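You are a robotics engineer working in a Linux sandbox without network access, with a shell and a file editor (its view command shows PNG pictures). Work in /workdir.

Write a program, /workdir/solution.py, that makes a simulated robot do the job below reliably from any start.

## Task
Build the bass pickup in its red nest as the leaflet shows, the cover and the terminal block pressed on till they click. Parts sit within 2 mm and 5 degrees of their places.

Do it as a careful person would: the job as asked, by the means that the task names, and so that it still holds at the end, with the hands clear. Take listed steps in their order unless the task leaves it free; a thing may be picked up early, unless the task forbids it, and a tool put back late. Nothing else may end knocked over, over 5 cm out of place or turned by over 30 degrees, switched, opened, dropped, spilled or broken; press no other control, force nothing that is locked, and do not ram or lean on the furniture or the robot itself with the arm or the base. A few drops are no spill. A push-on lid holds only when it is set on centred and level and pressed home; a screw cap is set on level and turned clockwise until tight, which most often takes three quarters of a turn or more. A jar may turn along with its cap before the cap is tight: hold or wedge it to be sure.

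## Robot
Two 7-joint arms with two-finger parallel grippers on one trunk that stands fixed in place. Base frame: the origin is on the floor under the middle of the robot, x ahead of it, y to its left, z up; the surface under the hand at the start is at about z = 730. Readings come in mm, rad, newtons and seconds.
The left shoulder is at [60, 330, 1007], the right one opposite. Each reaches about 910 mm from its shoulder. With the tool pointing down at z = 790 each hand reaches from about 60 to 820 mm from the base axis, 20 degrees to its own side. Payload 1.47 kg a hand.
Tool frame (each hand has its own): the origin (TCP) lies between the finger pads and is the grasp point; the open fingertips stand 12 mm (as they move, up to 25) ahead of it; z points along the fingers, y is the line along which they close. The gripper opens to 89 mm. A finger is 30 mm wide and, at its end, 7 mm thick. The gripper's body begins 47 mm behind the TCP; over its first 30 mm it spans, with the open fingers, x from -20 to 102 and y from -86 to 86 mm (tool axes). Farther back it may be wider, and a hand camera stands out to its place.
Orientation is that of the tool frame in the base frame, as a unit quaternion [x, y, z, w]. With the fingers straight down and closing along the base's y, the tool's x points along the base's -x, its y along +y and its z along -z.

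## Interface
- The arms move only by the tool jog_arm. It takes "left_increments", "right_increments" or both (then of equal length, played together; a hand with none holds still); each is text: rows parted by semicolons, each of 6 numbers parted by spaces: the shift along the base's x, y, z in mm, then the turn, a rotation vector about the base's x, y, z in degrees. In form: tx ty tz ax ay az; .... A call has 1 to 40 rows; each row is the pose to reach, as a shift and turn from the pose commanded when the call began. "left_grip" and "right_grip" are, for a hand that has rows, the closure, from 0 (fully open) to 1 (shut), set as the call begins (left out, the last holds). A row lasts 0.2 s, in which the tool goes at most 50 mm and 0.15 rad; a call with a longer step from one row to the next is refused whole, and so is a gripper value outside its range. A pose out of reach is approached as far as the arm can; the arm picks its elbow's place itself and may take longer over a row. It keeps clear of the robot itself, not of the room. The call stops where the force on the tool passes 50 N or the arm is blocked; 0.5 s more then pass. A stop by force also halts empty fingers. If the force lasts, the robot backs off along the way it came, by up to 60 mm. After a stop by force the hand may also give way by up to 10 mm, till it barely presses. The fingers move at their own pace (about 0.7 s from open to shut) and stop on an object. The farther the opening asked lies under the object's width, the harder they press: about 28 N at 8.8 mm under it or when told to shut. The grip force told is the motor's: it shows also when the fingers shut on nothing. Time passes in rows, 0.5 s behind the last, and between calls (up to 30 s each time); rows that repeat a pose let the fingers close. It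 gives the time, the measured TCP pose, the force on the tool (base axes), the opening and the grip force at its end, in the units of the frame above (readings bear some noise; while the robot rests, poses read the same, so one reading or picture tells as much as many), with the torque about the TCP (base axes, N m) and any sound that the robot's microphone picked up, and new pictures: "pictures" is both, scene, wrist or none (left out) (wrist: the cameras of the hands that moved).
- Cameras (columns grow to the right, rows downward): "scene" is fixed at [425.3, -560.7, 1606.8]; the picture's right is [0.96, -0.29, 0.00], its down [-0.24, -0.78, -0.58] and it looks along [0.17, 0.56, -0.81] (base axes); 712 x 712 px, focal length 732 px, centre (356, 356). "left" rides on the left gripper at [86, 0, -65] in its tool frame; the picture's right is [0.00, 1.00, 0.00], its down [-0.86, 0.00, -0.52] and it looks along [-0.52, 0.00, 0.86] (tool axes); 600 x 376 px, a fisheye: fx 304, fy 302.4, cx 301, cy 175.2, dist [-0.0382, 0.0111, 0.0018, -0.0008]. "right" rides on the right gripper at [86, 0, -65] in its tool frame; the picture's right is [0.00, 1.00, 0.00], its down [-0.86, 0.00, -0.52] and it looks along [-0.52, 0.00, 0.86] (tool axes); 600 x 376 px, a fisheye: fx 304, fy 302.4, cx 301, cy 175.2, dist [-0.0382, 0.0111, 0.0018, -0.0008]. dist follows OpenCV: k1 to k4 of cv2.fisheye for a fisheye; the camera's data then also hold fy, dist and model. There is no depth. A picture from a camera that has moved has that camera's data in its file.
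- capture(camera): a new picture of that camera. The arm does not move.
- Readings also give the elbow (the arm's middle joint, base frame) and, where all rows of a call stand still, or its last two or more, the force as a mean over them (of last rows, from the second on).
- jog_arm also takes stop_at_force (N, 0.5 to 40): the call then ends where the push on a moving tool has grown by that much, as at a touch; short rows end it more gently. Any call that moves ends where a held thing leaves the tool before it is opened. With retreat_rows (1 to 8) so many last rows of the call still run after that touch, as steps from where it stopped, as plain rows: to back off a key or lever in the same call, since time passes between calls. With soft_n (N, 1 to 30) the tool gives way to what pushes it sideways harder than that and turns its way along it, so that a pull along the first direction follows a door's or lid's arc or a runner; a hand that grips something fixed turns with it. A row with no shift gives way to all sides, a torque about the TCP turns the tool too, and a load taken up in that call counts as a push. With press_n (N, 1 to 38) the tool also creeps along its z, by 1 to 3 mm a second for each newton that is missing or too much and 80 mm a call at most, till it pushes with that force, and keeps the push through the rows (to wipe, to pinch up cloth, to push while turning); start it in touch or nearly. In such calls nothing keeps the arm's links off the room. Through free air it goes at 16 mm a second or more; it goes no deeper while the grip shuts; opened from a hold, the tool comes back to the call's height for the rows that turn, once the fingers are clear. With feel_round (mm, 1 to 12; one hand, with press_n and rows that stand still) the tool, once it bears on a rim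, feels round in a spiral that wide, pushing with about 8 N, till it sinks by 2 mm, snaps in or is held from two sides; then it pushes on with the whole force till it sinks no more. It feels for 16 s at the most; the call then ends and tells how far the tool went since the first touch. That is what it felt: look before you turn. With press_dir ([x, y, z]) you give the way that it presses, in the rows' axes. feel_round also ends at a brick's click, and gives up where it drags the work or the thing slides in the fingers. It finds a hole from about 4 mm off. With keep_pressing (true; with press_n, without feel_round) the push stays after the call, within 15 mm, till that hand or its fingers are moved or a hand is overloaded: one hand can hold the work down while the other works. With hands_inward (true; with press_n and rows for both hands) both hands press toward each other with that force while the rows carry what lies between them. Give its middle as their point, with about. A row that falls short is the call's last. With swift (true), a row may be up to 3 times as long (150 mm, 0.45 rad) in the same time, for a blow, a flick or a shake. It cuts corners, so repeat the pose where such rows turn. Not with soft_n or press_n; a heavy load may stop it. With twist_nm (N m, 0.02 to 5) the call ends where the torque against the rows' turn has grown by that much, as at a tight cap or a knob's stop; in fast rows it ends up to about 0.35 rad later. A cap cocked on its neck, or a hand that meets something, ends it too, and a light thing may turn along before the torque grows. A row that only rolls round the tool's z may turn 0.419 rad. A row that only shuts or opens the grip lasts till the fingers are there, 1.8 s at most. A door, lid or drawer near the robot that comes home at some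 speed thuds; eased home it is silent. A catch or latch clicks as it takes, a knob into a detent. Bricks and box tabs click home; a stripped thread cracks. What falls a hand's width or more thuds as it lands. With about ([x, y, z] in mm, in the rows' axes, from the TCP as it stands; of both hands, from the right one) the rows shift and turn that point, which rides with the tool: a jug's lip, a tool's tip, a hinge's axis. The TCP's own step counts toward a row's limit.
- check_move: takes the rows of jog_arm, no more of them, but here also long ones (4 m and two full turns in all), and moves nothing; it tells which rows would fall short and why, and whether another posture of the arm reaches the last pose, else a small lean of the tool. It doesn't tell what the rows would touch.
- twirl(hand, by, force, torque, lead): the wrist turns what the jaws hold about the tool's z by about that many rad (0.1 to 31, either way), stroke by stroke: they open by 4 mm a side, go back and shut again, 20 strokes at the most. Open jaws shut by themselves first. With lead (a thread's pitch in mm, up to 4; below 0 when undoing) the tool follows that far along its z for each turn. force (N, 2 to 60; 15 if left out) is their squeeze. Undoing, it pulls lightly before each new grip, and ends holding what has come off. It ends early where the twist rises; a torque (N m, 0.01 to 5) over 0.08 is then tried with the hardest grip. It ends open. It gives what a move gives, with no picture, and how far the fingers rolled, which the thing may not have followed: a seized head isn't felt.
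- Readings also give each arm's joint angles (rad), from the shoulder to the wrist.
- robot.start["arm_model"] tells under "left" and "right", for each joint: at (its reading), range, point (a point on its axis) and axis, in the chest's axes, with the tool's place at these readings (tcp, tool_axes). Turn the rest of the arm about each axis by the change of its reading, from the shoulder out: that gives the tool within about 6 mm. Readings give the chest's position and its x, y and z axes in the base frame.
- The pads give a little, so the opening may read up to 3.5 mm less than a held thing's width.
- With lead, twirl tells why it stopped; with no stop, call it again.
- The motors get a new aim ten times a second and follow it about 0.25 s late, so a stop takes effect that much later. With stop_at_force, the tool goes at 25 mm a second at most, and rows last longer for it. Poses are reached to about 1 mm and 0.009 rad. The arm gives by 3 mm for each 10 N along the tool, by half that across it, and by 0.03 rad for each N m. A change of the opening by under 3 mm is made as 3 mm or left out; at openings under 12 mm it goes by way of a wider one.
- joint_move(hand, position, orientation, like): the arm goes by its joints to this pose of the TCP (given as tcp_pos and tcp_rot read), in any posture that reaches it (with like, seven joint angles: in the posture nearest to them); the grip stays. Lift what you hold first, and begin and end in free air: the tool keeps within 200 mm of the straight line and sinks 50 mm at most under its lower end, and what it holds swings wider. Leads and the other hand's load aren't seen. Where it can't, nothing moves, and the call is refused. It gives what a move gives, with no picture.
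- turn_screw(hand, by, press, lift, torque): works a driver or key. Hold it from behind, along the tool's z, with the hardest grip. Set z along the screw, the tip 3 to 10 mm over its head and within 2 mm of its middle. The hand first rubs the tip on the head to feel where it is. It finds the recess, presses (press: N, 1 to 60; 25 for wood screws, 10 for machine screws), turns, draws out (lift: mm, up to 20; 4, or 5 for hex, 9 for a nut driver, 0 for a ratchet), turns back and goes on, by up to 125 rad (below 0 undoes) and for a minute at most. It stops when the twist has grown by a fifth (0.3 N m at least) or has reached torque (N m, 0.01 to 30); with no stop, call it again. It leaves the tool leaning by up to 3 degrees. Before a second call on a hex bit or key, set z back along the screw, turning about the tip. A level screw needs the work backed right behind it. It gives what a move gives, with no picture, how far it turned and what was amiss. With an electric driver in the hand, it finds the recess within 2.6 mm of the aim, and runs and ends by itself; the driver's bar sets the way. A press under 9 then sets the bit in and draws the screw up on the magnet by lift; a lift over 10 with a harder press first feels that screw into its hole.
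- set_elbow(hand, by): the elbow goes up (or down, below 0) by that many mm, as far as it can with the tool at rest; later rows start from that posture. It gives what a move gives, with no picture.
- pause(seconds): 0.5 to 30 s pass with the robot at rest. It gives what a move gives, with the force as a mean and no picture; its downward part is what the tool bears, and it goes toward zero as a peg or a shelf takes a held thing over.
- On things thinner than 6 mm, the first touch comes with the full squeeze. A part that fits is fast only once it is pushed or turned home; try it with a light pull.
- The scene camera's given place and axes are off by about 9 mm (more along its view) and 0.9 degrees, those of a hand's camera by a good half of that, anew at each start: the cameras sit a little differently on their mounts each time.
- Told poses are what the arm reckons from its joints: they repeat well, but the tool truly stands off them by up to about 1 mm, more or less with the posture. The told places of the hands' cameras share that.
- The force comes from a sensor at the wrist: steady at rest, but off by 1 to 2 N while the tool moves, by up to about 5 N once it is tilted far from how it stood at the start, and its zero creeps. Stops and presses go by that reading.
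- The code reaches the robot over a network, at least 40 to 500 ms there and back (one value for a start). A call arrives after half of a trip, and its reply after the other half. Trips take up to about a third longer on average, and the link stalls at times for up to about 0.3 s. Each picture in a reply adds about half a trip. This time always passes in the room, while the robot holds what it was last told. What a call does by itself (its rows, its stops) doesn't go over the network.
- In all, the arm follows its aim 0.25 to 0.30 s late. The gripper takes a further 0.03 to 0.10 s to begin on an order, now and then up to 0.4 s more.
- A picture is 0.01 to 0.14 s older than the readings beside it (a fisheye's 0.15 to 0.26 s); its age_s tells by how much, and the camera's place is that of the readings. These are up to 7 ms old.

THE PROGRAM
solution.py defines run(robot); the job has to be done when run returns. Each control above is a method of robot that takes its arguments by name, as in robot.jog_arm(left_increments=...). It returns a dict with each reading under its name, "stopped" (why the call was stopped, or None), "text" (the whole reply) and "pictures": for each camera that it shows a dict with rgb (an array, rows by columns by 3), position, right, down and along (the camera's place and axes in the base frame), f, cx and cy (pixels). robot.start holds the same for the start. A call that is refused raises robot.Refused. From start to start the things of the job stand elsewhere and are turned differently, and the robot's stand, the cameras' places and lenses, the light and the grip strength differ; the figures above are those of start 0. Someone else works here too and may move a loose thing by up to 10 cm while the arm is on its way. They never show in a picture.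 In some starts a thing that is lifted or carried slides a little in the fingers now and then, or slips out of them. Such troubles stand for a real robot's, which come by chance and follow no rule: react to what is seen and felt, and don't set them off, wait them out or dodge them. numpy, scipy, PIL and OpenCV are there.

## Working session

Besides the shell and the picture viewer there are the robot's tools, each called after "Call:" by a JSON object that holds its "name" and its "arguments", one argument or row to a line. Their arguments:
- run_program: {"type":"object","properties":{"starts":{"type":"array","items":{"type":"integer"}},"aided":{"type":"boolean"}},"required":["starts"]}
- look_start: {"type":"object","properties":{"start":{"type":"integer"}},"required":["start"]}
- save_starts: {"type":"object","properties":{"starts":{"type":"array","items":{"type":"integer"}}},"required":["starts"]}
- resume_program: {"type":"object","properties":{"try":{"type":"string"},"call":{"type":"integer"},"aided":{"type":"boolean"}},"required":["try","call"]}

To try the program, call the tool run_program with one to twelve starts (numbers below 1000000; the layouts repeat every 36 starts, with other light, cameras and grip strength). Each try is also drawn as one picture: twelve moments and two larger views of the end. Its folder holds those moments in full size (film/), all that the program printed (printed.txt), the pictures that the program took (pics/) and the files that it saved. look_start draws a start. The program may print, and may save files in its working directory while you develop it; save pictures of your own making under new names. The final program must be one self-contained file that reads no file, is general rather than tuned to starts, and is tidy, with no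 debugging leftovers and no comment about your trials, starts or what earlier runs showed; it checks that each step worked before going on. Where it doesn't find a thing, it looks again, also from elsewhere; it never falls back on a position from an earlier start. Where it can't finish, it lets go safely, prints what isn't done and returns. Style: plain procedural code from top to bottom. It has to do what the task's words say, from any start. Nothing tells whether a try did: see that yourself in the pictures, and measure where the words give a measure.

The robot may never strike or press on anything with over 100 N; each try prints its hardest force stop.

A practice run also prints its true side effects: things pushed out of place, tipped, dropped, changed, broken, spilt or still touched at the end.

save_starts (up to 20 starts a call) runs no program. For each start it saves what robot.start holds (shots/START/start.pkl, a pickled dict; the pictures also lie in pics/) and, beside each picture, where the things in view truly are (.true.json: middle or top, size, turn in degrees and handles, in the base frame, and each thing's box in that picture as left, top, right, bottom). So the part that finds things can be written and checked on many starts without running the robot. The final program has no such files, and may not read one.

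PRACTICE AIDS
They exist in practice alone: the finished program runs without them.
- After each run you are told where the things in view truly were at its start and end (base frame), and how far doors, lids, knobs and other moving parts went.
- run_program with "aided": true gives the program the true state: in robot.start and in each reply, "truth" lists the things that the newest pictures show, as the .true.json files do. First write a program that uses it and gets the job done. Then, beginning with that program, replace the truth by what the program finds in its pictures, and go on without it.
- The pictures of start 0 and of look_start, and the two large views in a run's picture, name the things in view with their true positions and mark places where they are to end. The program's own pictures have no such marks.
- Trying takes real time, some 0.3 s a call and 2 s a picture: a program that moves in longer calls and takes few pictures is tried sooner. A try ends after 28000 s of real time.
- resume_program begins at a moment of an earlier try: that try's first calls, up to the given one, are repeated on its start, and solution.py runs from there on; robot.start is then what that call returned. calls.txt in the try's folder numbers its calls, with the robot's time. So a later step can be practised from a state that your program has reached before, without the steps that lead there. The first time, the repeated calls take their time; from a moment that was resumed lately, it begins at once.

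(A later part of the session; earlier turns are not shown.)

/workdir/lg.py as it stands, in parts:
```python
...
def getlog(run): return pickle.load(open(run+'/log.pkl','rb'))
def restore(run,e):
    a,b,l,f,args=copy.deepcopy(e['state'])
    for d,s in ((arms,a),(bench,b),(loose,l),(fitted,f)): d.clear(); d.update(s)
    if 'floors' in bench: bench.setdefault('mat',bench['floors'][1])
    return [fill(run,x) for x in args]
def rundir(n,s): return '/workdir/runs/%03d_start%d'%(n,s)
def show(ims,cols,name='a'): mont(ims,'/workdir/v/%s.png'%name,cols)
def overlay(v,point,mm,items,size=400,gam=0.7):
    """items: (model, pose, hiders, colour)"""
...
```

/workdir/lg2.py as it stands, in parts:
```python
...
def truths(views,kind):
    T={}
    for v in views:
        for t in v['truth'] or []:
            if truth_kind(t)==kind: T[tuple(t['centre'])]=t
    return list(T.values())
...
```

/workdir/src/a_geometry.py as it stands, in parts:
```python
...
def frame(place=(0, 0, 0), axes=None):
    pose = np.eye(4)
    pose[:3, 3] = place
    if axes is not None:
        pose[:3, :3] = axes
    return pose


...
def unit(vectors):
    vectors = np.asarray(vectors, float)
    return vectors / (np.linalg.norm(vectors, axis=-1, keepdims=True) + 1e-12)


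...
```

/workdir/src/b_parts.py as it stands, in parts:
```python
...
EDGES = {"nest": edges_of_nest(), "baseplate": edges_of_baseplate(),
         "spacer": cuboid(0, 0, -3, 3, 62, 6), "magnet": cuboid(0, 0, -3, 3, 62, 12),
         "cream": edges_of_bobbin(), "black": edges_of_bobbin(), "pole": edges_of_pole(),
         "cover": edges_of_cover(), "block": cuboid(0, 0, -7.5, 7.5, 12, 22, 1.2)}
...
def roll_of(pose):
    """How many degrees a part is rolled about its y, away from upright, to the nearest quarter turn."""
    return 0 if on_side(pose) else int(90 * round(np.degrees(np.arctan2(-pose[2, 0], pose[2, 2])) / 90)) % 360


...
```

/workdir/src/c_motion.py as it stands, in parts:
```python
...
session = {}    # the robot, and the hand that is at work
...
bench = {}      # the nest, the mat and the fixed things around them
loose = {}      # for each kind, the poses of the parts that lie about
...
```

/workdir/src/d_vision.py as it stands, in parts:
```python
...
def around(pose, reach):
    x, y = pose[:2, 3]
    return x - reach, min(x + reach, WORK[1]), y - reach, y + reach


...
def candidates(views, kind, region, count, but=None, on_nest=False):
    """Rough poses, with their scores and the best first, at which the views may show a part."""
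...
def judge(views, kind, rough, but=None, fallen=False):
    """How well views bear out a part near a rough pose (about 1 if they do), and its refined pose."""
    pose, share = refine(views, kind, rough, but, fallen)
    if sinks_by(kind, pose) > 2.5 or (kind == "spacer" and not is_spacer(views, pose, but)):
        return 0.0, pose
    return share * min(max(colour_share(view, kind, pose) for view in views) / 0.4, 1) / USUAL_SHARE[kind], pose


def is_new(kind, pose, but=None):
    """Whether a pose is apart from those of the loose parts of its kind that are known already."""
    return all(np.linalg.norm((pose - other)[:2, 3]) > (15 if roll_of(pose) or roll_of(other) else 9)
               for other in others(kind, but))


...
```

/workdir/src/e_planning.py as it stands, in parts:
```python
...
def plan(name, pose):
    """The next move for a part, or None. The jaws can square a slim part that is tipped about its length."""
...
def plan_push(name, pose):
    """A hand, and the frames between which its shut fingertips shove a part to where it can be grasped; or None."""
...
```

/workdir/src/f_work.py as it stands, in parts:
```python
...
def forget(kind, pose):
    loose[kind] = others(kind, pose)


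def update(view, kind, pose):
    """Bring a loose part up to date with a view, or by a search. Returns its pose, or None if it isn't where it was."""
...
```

```bash
cd /workdir && cat > t97.py <<'E'
exec(open('/workdir/lg2.py').read())
import time,sys
d=rundir(30,306); LOGS=getlog(d)
bare=[e for e in LOGS if e['fn']=='map_parts'][0]['bare'].astype(np.float32)
for e in [e for e in LOGS if e['fn']=='plan_push'][:2]:
    k,P=restore(d,e); bench['bare']=bare; session.update(failed=[],hand='left',askew=[],clicks=0); forget(k,P)
    t=time.time(); r=plan_push('spacer 2',P); print(P[:3,3], r and (r[0],r[1][:3,3],(r[2]-r[1])[:3,3],r[1][:3,2]),time.time()-t)
    if r:
        way=(r[2]-r[1])[:3,3]; m=plan('spacer 2',frame(way-4*unit(way))@P); print(m and m['cost'])
    loose['black']=[]; m=plan('spacer 2',P); print('without black',m and m['cost'])
E
python3 t97.py; sed -n '/install.*pole 7/,/install.*pole 8/p' runs/030_start316/log.txt | cut -c8-150 | grep "examine\|judge\|search"; cat > t98.py <<'E'
exec(open('/workdir/lg2.py').read())
for d in sorted(glob.glob('/workdir/runs/029_*')+glob.glob('/workdir/runs/030_*')):
    for e in getlog(d):
        if e['fn']=='examine' and e['state'][4][1]=='pole' and roll_of(e['state'][4][2]):
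            v,k,g=restore(d,e); r=judge([v],k,g,g); T=min(truths([v],'pole'),key=lambda t:np.linalg.norm(t['centre']-g[:3,3]))['centre']
            alt=[judge([v],k,p,g) for s,p in candidates([v],k,around(g,130),3,g) if s>0.3 and is_new(k,p,g)]
            print(d[-3:],e['call'],T,'%.2f'%r[0],(r[1][:3,3]-T).round(1),[('%.2f'%m,(p[:3,3]-T).round(),roll_of(p)) for m,p in alt])
E
python3 t98.py
```

```text
[770.35  40.22 743.11] ('left', array([777.61,  37.75, 771.96]), array([-13.25,   4.51,   0.  ]), array([ 0.47, -0.16, -0.87])) 0.7191569805145264
None
without black 21.02057838897913
[760.12  43.48 743.11] None 0.5022389888763428
without black None
c230 examine pole #230 [ 477.45 -185.97  740.96] d[17.45 -0.47  6.5 ] lean 0
c234 judge pole [ 462.84 -184.07  734.46   -0.75   90.      0.75] 0.86
c234 search_near pole True [ 462.84 -184.07  734.46   -0.75   90.      0.75]
c235 examine pole #235 [ 461.52 -184.92  734.46] d[-1.32 -0.85  0.  ] lean 90
c248 examine pole #248 [ 476.26 -120.44  744.46] d[ -53.63 -120.07   -0.  ] lean 90
c251 judge pole [531.93   0.15 739.22 -68.76  69.61  68.76] 0.00
c254 judge pole [604.97 -46.26 740.96   0.     0.     0.  ] 0.00
c258 judge pole [610.98 -23.24 744.46 -68.58  69.73  68.58] 0.00
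c260 judge pole [611.21 -99.14 744.46 -70.54  68.46  70.54] 0.00
c264 judge pole [532.4  -22.72 750.96   0.     0.     0.  ] 0.27
c268 judge pole [611.08  13.39 791.57  -0.57  90.     0.57] 0.44
c268 search_near pole False 
c270 examine pole #270 NONE
c273 judge pole [529.89  -0.19 744.46 -70.    68.82  70.  ] 0.58
c273 search_near pole True [529.89  -0.19 744.46 -70.    68.82  70.  ]
c274 examine pole #274 [528.96   0.63 744.46] d[-0.93  0.82  0.  ] lean 90
c286 examine pole #286 [530.99  -0.35 751.5 ] d[ 0.65 -0.57  0.  ] lean 0
290 174 [697.0, -305.0, 751.0] 0.58 [ 1.3 -3.7 -6.3] [('1.21', array([-0., -1.,  0.]), 0), ('0.44', array([-121.,  -75.,   -6.]), 90)]
290 214 [466.0, 123.0, 735.0] 0.87 [ 0.4 -0.3 -0.3] [('0.87', array([ 0., -0., -0.]), 90), ('0.75', array([20., -1., 16.]), 0)]
290 226 [530.0, -60.0, 745.0] 0.99 [-0.1 -0.2 -0.3] [('1.00', array([-0., -0., -0.]), 90), ('0.78', array([ 0., 13.,  6.]), 0)]
295 208 [461.0, -97.0, 735.0] 0.79 [ 0.9  0.5 -0.6] [('0.68', array([ 6.,  2., -1.]), 90), ('0.58', array([-14.,   1.,   6.]), 0)]
295 221 [530.0, 40.0, 745.0] 0.40 [-1.4 -2.2 -0.6] [('0.39', array([-1., -2., -1.]), 90), ('0.58', array([-1., 15.,  6.]), 0)]
295 235 [529.0, 43.0, 745.0] 0.62 [ 1.1 -2.1 -0.6] [('0.62', array([ 1., -2., -1.]), 90), ('0.52', array([ 2., 16.,  6.]), 0)]
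296 218 [464.0, -184.0, 735.0] 0.94 [-0.4 -0.5 -0.4] [('0.94', array([-0., -1., -0.]), 90), ('0.45', array([14., -1., 16.]), 0)]
296 230 [530.0, 0.0, 745.0] 0.64 [-0.9 -3.2 -0.4] [('0.64', array([-1., -3., -0.]), 90), ('0.41', array([-1., 16.,  6.]), 0)]
316 230 [462.0, -186.0, 735.0] 0.68 [-3.6 -0.  -0.5] [('0.68', array([-4., -0., -1.]), 90), ('0.70', array([15.,  0.,  6.]), 0)]
316 235 [462.0, -186.0, 735.0] 0.82 [-0.5  1.1 -0.5] [('0.81', array([ 4.,  1., -1.]), 90), ('0.68', array([-15.,  -0.,   6.]), 0), ('0.56', array([126., -29.,  16.]), 0)]
316 248 [530.0, 0.0, 745.0] 0.64 [-1.4  0.3 -0.5] [('0.64', array([-1.,  0., -1.]), 90), ('0.72', array([ 2., 15.,  6.]), 0), ('1.03', array([ -54., -120.,   -1.]), 90)]
316 270 [530.0, 0.0, 745.0] 0.05 [ -54.8 -122.9   -0.5] []
316 274 [530.0, 0.0, 745.0] 0.74 [-1.   0.6 -0.5] [('0.74', array([-1.,  1., -1.]), 90), ('0.39', array([ 0., 18.,  6.]), 0)]
```

```bash
cd /workdir && cat > t92.py <<'E'
exec(open('/workdir/lg2.py').read())
ims=[]
for r,s,cs in ((30,316,(248,230)),(29,295,(221,))):
  d=rundir(r,s)
  for e in getlog(d):
    if e['fn']=='examine' and e['call'] in cs:
        v,k,g=restore(d,e); R=judge([v],k,g,g)[1]
        ims.append(overlay(v,g[:3,3],30,[(EDGES[k],R,[],(255,0,0))],400))
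        ims.append(overlay(v,e['result'][:3,3],30,[(EDGES[k],e['result'],[],(255,0,0))],400))
show(ims[0::2]+ims[1::2],3)
E
python3 t92.py
```

```text
(no output)
```

View /workdir/v/a.png

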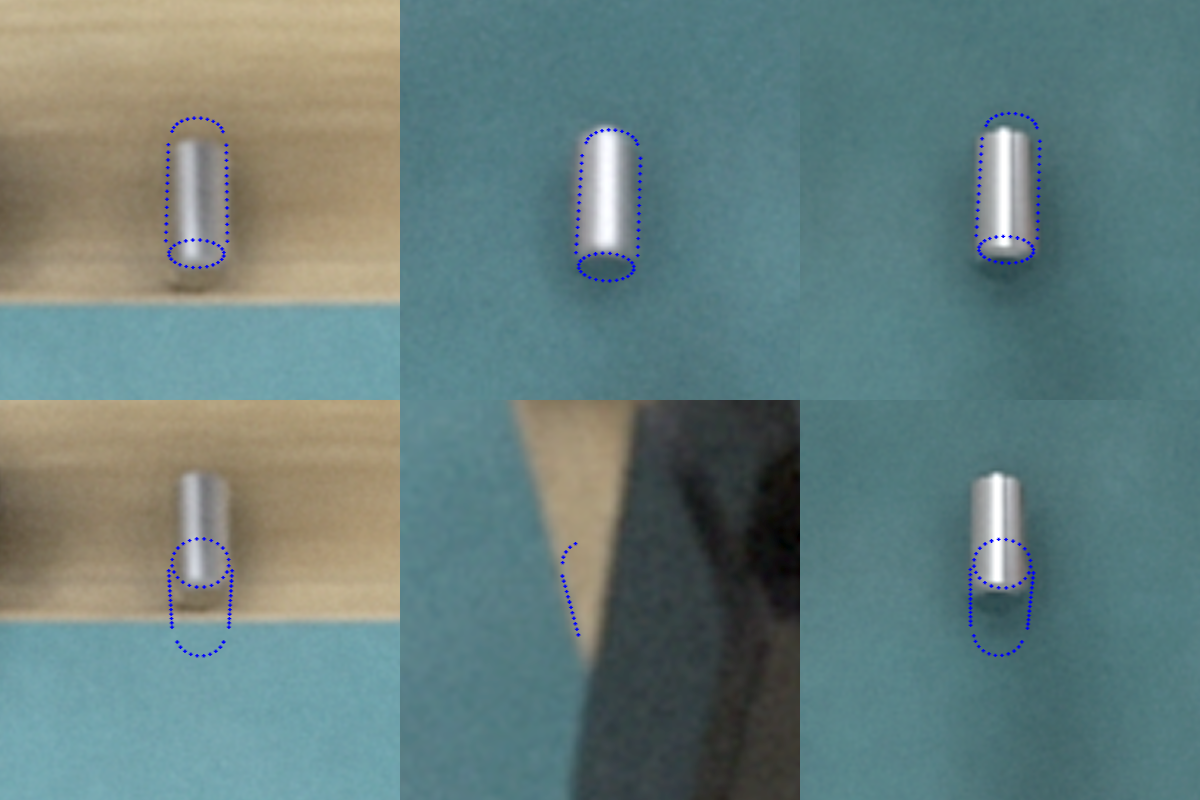

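```bash
cd /workdir && wc -l src/*.py && cat src/f_work.py
```

```text
  195 src/a_geometry.py
  125 src/b_parts.py
  274 src/c_motion.py
  686 src/d_vision.py
  262 src/e_planning.py
  445 src/f_work.py
 1987 total


# ---------------------------------------------------------------- looking about

def look_at(point, distance, sights=(Z,), hands=HANDS, yaw=None):
    """A view of a point, or None if no camera can be brought to it."""
    hand, pose = viewpoint(hands, np.asarray(point, float), distance, sights, yaw)
    return travel(hand, pose, FULL_OPEN, look=True)["view"] if hand else None


def survey_bench():
    """Look over the whole bench, calibrate both hand cameras on the nest, and find the parts."""
    views = []
    for x, height in ((620, 1045), (560, 1090)):
        views += [travel(hand, survey_pose(hand, x, y, height), FULL_OPEN, look=True)["view"]
                  for hand, ys in (("left", (270, 130, -10)), ("right", (-290, -140, 10))) for y in ys]
        for hand in HANDS:
            arms[hand]["tint"] = mat_tint([view for view in views if view["hand"] == hand])
        rough = rough_nest(views)
        if rough is not None:
            break
    else:
        return False
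    bench["nest"] = rough
    map_bench(views)
    nests = {}
    for hand in HANDS:
        views += filter(None, [look_at(rough[:3, 3], 200, hands=[hand], yaw=yaw) for yaw in (160 * SIDE[hand], 0)])
        nests[hand] = calibrate(hand, [view for view in views if view["hand"] == hand], rough)
    bench["nest"] = frame(np.mean([nest[:3, 3] for nest, _ in nests.values()], 0),
                          best_of(nests.values())[0][:3, :3])
    for hand in HANDS:
        arms[hand]["offset"] = bench["nest"][:3, 3] - nests[hand][0][:3, 3]
    map_bench(views)
    map_parts(views)
    return True


def search_bench():
    """Find the loose parts anew, from lower down and from other places than at first."""
    places = [(x, y * side, TABLE) for side in (1, -1)
              for x, y in ((520, 0), (520, 200), (560, 400), (780, 330), (740, 110))]
    map_parts([view for view in (look_at(place, 250) for place in places) if view])


def search_near(kind, place):
    """Look for a part that has fallen or been moved near a place. Returns whether it was found.

    Whatever resembles it from above is then measured from both its flanks."""
    tried = []
    for sight in (Z, Z + 0.5 * Y, Z - 0.5 * Y):
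        view = look_at((*place[:2], TABLE + MAT_HEIGHT), 260, [sight])
        found = candidates([view], kind, around(frame(place), 190), 9, on_nest=True) if view else []
        found.sort(key=lambda item: np.linalg.norm(item[1][:2, 3] - place[:2]) / 500 - item[0])
        found = [pose for score, pose in found if score > 0.3 and is_new(kind, pose)
                 and all(np.linalg.norm((pose - other)[:2, 3]) > 14 for other in tried)]
        for rough in found[:2]:
            flanks = [look_at(rough[:3, 3], 165, [Z + side * 0.65 * rough[:3, 1]]) for side in (1, -1)]
            merit, pose = judge([view, *filter(None, flanks)], kind, rough, fallen=True)
            if merit > 0.5 and is_new(kind, pose):
                loose[kind].insert(0, pose)
                return True
            tried.append(rough)
    return False


def forget(kind, pose):
    loose[kind] = others(kind, pose)


def update(view, kind, pose):
    """Bring a loose part up to date with a view, or by a search. Returns its pose, or None if it isn't where it was."""
    seen = examine(view, kind, pose) if view else None
    forget(kind, pose)
    if seen is not None and np.linalg.norm((seen - pose)[:3, 3]) < 12:
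        loose[kind].insert(0, seen)
        map_poles([view], around(seen, 90), 0.72)
        return seen
    if search_near(kind, (pose if seen is None else seen)[:3, 3]):
        return loose[kind][0] if np.linalg.norm((loose[kind][0] - pose)[:3, 3]) < 4 else None
    if seen is not None:
        loose[kind].insert(0, seen)
    return None


def lookout(move):
    """A pose short of a grasp from which the hand's camera sees the part, or None."""
    tilt = np.degrees(np.arcsin(move["take"][2, 0]))
    for part in (1, 0.5, 0):
        pose = move["take"] @ shift(z=20) @ turn(Y, part * (np.clip(tilt, 0, 35) - tilt)) @ shift(z=-65)
        clear = lift_needed(pose[None], hand_boxes(12, look_opening(move)), obstacles())[0] < -5
        if clear and strain(move["hand"], pose) < np.inf:
            return pose
    return None


def look_opening(move):
    return min(move["opening"] + 35, FULL_OPEN)


def reach_for(name):
    """Bring a hand over a loose part. Returns the pose and the move that a fresh look bears out.

    The pose is None if no such part is found, the move if no hand can grasp it."""
    kind = kind_of(name)
    for look in range(6):
        if not loose[kind]:
            break
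        poses = [pose for pose in loose[kind] if over_nest(pose[:3, 3])] or loose[kind]
        planned = ((pose, plan(name, pose)) for pose in poses)
        pose, move = next((pair for pair in planned if pair[1]), (poses[0], None))
        if kind == "block" and roll_of(pose) % 180:
            pose = update(look_at(pose[:3, 3], 135, [Z + s * 0.85 * pose[:3, 2] for s in (1, -1)]), kind, pose)
            if pose is None:
                continue
            move = plan(name, pose)
        stand = lookout(move) if move else None
        view = (look_at(pose[:3, 3], 165) if stand is None
                else travel(move["hand"], stand, look_opening(move), look=True)["view"])
        seen = update(view, kind, pose)
        if seen is not None and np.linalg.norm((seen - pose)[:3, 3]) < 4:
            fresh = plan(name, seen)
            if (look > 1 or stand is None or fresh["hand"] == view["hand"]) if fresh else move is None:
                return seen, fresh
    return None, None


# ---------------------------------------------------------------- handling

def lower(hand, goal, force, slow=4.0, up=Z):
    """Go down to a goal, slowly at the end, and stop at a touch."""
    start, near = aim(hand), raised(goal, slow, up)
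    if (start - near)[:3, 3] @ up > 1:
        frames = between(start, near, 5) + between(near, goal, 1.2)
    else:
        frames = between(start, goal, 1.2)
    return jog(hand, frames + [goal], stop_at_force=force)


def rise(hand, height, opening=None, look=False):
    """Go straight up, gently at first."""
    steps = [step for step in (1.5, 4, 9, 18, 32) if step < height] + [height]
    return jog(hand, [raised(aim(hand), step) for step in steps], opening, look)


def set_opening(hand, opening):
    return jog(hand, [aim(hand)], opening)


def is_held(move):
    return -4.5 < arms[move["hand"]]["width"] - move["width"] < 3


def feel_top(kind, pose, move):
    """Touch a bar's top with a fingertip, if there is room. Returns the grasp at the height felt, or None."""
    hand, probe, shut = move["hand"], move["take"] @ shift(y=3.8), hand_boxes(0, 0)
    top = raised(probe, lift_needed(probe[None], shut, moved(move["take"] @ inverse(move["grasp"]), SOLIDS[kind]))[0])
    if lift_needed(top[None], shut, obstacles(but=pose))[0] > 0:
        return move["take"]
    travel(hand, raised(top, 18), 0)
    lower(hand, raised(top, -8), 1.5, 19)
    higher = (tool(hand) - top)[2, 3]
    jog(hand, between(aim(hand), raised(aim(hand), 6), 3))
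    return raised(move["take"], higher) if -6 < higher < 4 else None


def take(kind, pose, move):
    """Grasp a part and lift it. Returns its pose in the tool's frame, or None if it isn't held."""
    hand, up = move["hand"], move["up"]
    goal = feel_top(kind, pose, move) if kind in BARS else move["take"]
    if goal is not None:
        travel(hand, raised(goal, 22, up), move["opening"])
        set_opening(hand, move["opening"])
        touched = lower(hand, goal, 3, up=up)["stopped"]
        if np.linalg.norm((tool(hand) - goal)[:3, 3]) < 2 + may_fall_short(kind):
            if touched:
                rise(hand, max(fingertip(move["width"]) - fingertip(move["opening"]) - 0.8, 0.3))
            set_opening(hand, 0)
            if is_held(move):
                held = inverse(tool(hand)) @ goal @ inverse(move["grasp"])
                held[1, 3] = 0
                forget(kind, pose)
                rise(hand, 18)
                return held
            set_opening(hand, move["opening"])
    session["failed"].append(move["take"])
    rise(hand, 32)
    return None


def push(name, pose):
    """Shove a part that can't be grasped into the clear. Returns where it may be now."""
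    planned = plan_push(name, pose)
    if planned is None:
        return pose[:3, 3]
    hand, start, end = planned
    session["failed"].append(start)
    travel(hand, raised(start, 25), 0)
    if lower(hand, start, 2, 12)["stopped"]:
        rise(hand, 1.5)
    way = (end - start)[:3, 3]
    jog(hand, between(aim(hand), frame(way) @ aim(hand), 4), stop_at_force=6)
    place = (pose + tool(hand) - start)[:3, 3]
    jog(hand, between(aim(hand), frame(-4 * unit(way)) @ aim(hand), 3))
    rise(hand, 32)
    return place


def bring(kind, move, held, goal, height):
    """Carry a held part to that height over a goal. Returns a view there, or None if the part was lost."""
    if not is_held(move):
        return None
    reply = travel(move["hand"], raised(goal @ inverse(held), height), load=moved(held, SOLIDS[kind], 2), look=True)
    return reply["view"] if is_held(move) else None


def let_go(move, opening):
    set_opening(move["hand"], opening)
    rise(move["hand"], 20)


def set_down(kind, move, held, goal):
    """Stand a held part on the bench for another grasp. Returns whether it got there."""
    hand = move["hand"]
    view = bring(kind, move, held, goal, 22)
    if view is None:
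        return False
    seen, share = sight_held(view, kind, held)
    held = seen if share > 0.6 * USUAL_SHARE[kind] else held
    jog(hand, between(aim(hand), raised(goal @ inverse(held), 12), 10))
    lower(hand, raised(goal @ inverse(held), -4), 2.5, 8)
    lie = lying(goal)
    rest = tool(hand) @ held @ inverse(lie)
    if abs(goal[2, 1]) > 0.6:
        set_opening(hand, snug_opening(move["width"]))
        jog(hand, between(aim(hand), aim(hand) @ shift(z=-20), 4))
    let_go(move, move["width"] + 12)
    rise(hand, 25)
    level = goal[2, 3] - half_height(kind, goal) + half_height(kind, lie)
    loose[kind].insert(0, shift(*rest[:2, 3], level) @ turn(Z, heading(rest[:3, 1]) - 90) @ lie)
    return True


def line_up(name, move, grasped, view):
    """Bring a held part exactly over its seat, just clear of what guides it.

    Returns the tool frame that would seat it, or None if it was lost."""
    kind, hand = kind_of(name), move["hand"]
    for look in range(4):
        held, _ = sight_held(view, kind, grasped)
        part = view_tool(view) @ held
        seats = sight_seat(view, name, moved(part, SOLIDS[kind], 0.7)) @ spins_of(kind)
        seat = max(seats, key=lambda pose: np.sum(pose[:3, :3] * part[:3, :3]))
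        errors = carry(part, corners_of(kind)) - carry(raised(seat, ENTRY[kind] + 3), corners_of(kind))
        done = look == 3 or np.linalg.norm(errors, axis=1).max() < 2
        over = raised(seat @ inverse(held), ENTRY[kind] + 3)
        view = jog(hand, between(aim(hand), over, 4), look=not done)["view"]
        if not is_held(move):
            return None
        if done:
            return seat @ inverse(held)


def ease_off(hand, idle):
    """Give way sideways till the held part no longer bears on its guides, which would tip it as the jaws open."""
    for _ in range(3):
        sideways = (arms[hand]["force"] - idle) * (X + Y)
        if np.linalg.norm(sideways) > 2.2:
            jog(hand, [frame(0.14 * sideways) @ aim(hand)] * 3)


def feel_in(name, move, goal):
    """Lower a part that is lined up, and feel for its seat if it meets a rim. Returns whether it went in."""
    kind, hand = kind_of(name), move["hand"]
    clicks, idle = session["clicks"], arms[hand]["force"]
    surely = move["drop"] + SURELY_IN[kind]

    def is_in(height):
        error = (tool(hand) - goal)[:3, 3]
        return (error[2] < height and np.hypot(*error[:2]) < 4.5 and is_held(move)) or session["clicks"] > clicks

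    lower(hand, raised(goal, move["drop"] - 1.5), 3, ENTRY[kind] + 6)
    for width, height in ((3, surely), (5, max(surely, 1.3))):
        if not is_held(move) or is_in(height):
            break
        jog(hand, [aim(hand)] * 2, press_n=FEEL_FORCE.get(kind, 4), feel_round=width, press_dir=[0, 0, -1])
        ease_off(hand, idle)
    return is_in(max(surely, 1.3))


def insert(name, move, held, origin):
    """Put a held part in its seat, or else back on the mat. Returns "in", "back" or "lost".

    The first time that a part doesn't show in the fingers as it was grasped, it goes back at once."""
    kind, hand = kind_of(name), move["hand"]
    view = bring(kind, move, held, move["goal"], ENTRY[kind] + 10)
    askew = view and name not in session["askew"] and sight_held(view, kind, held)[1] < 0.6 * USUAL_SHARE[kind]
    session["askew"] += [name] if askew else []
    for _ in range(0 if askew else 2):
        goal = line_up(name, move, held, view) if view else None
        if goal is None:
            return "lost"
        if feel_in(name, move, goal):
            let_go(move, snug_opening(move["width"]))
            return "in"
        if not is_held(move):
            return "lost"
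        view = rise(hand, goal[2, 3] + ENTRY[kind] + 6 - aim(hand)[2, 3], look=True)["view"]
    return "back" if set_down(kind, move, held, plan_aside(name, move, held, origin)) else "lost"


def press_home(name):
    """Press on a part with the fingertips till it clicks. Returns whether it did."""
    kind, clicks = kind_of(name), session["clicks"]
    opening, spins = (37, (0, 180)) if kind == "cover" else (0, (90, 270))
    top = seat_of(name) @ shift(z=SIZE[kind][2] / 2)
    poses = np.array([top @ on_fingertips(spin, tilt, opening) for tilt in (0, 10, 20) for spin in spins])
    blocked = lift_needed(raised(poses, 1), hand_boxes(opening, opening), obstacles()) > 0
    costs = np.array([take_cost(hand, poses) + 50 * blocked + np.repeat([0, 3, 6], 2) for hand in HANDS])
    h, p = np.unravel_index(costs.argmin(), costs.shape)
    hand, goal = HANDS[h], poses[p]
    view = travel(hand, raised(goal, 18), opening, look=True)["view"]
    goal = sight_seat(view, name, moved(seat_of(name), SOLIDS[kind], 1.0)) @ inverse(seat_of(name)) @ goal
    jog(hand, between(aim(hand), raised(goal, 12), 4))
    lower(hand, raised(goal, -1), 3, 8)
    for force in (22, 37):
        if session["clicks"] == clicks:
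            jog(hand, [aim(hand)] * 8, press_n=force, press_dir=[0, 0, -1])
    rise(hand, 20)
    return session["clicks"] > clicks


def is_seated(kind, offset, share):
    """Whether a sighting shows a part in its seat. A bar, or a part that should have clicked, gets less room."""
    errors = carry(offset, corners_of(kind)) - corners_of(kind)
    return (share > 0.5 * USUAL_SHARE[kind] and np.abs(errors[:, :2]).max() < 1.8 and offset[2, 3] > -2.8
            and errors[:, 2].max() < (1.2 if kind in CLICKING + BARS else 2.0 + 0.01 * SIZE[kind][0]))


def check_spacers(view):
    """Note as loose again a spacer that was tipped while the magnet went in beside it."""
    for name in ("spacer 1", "spacer 2"):
        if is_tipped(view, pose_in_nest(name)):
            loose["spacer"].insert(0, pose_in_nest(name))
            fitted["magnet"] = SEATS["magnet"]
            del fitted[name]


def check(name):
    """Look at a part that has been let go. Note it as fitted if it sits in its seat, else as loose."""
    kind, seat, hands = kind_of(name), seat_of(name), [session["hand"]]
    views = [rise(session["hand"], 18, FULL_OPEN, look=True)["view"]]
    if kind in BARS:
        views += filter(None, [look_at(seat[:3, 3], 125, [Z + side * 0.8 * seat[:3, 1] for side in (1, -1)], hands)])
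    sightings = [sight_fitted(views, name)]
    if not is_seated(kind, *sightings[0]):
        other_side = 2 * Z - unit((camera(views[-1]) - seat)[:3, 3] * (1, 1, 0))
        view = look_at(seat[:3, 3], 135, [other_side], hands)
        sightings += [sight_fitted(views * (kind in BARS) + [view], name)] if view else []
    if is_seated(kind, *sightings[-1]):
        offset = sightings[-1][0]
        fitted[name] = (SEATS[name] @ shift(*np.clip(offset[:2, 3], -0.8, 0.8))
                        @ turn(Z, np.clip(heading(offset[:3, 0]), -1, 1)))
        if kind == "magnet":
            check_spacers(aligned(views[0], name))
        return True
    offset, share = best_of(sightings)
    if share > 0.6 * USUAL_SHARE[kind]:
        loose[kind].insert(0, seat @ offset)
    else:
        search_near(kind, seat[:3, 3])
    return False


def install(name):
    """Fit one part. Returns whether it is in."""
    kind, searches, misses = kind_of(name), 0, 0
    for _ in range(12):
        pose, move = reach_for(name)
        if pose is None:
            searches += 1
            if searches > 2:
                return False
            if not search_near(kind, bench["nest"][:3, 3]):
                search_bench()
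            continue
        if move is None or misses == 2:
            forget(kind, pose)
            search_near(kind, push(name, pose))
            misses = 0
            continue
        held, clicks = take(kind, pose, move), session["clicks"]
        if held is None:
            misses += 1
            forget(kind, pose)
            search_near(kind, pose[:3, 3])
            continue
        if kind == "spacer" and move["seat"] and arms[move["hand"]]["width"] > SPACER_WIDTH:
            move = {**move, "seat": False, "goal": plan_aside(name, move, held, pose) @ turn(X, 90)}
            held = held @ turn(X, 90)
        if move["seat"]:
            outcome = insert(name, move, held, pose)
        else:
            outcome = "back" if set_down(kind, move, held, move["goal"]) else "lost"
        if outcome == "lost":
            place = (tool(move["hand"]) @ held)[:3, 3]
            set_opening(move["hand"], snug_opening(move["width"]))
            if kind in CLICKING or np.linalg.norm(place[:2] - seat_of(name)[:2, 3]) > 5:
                search_near(kind, place)
            elif check(name):
                return True
        elif outcome == "in":
            if kind in CLICKING and (session["clicks"] > clicks or press_home(name)):
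                fitted[name] = SEATS[name]
                return True
            if check(name):
                return True
    return False


def stand_clear(hand):
    """Put down whatever a hand still holds, and take the hand away from the work."""
    if arms[hand]["squeeze"] > 8 and arms[hand]["width"] > 2:
        lower(hand, raised(aim(hand), TABLE - aim(hand)[2, 3]), 3)
        set_opening(hand, arms[hand]["width"] + 8)
        rise(hand, 32)
    park(hand)


def missing():
    return [name for name in SEATS if name not in fitted]


def run(robot):
    try:
        get_ready(robot)
        if survey_bench():
            for _ in range(len(SEATS) + 4):
                if not missing() or not install(missing()[0]):
                    break
    except (robot.Refused, RuntimeError) as trouble:
        print("Had to stop:", trouble)
    if "hand" in session:
        stand_clear(session["hand"])
    print("Not done: " + ", ".join(missing()) if missing() else "The pickup is built.")
```

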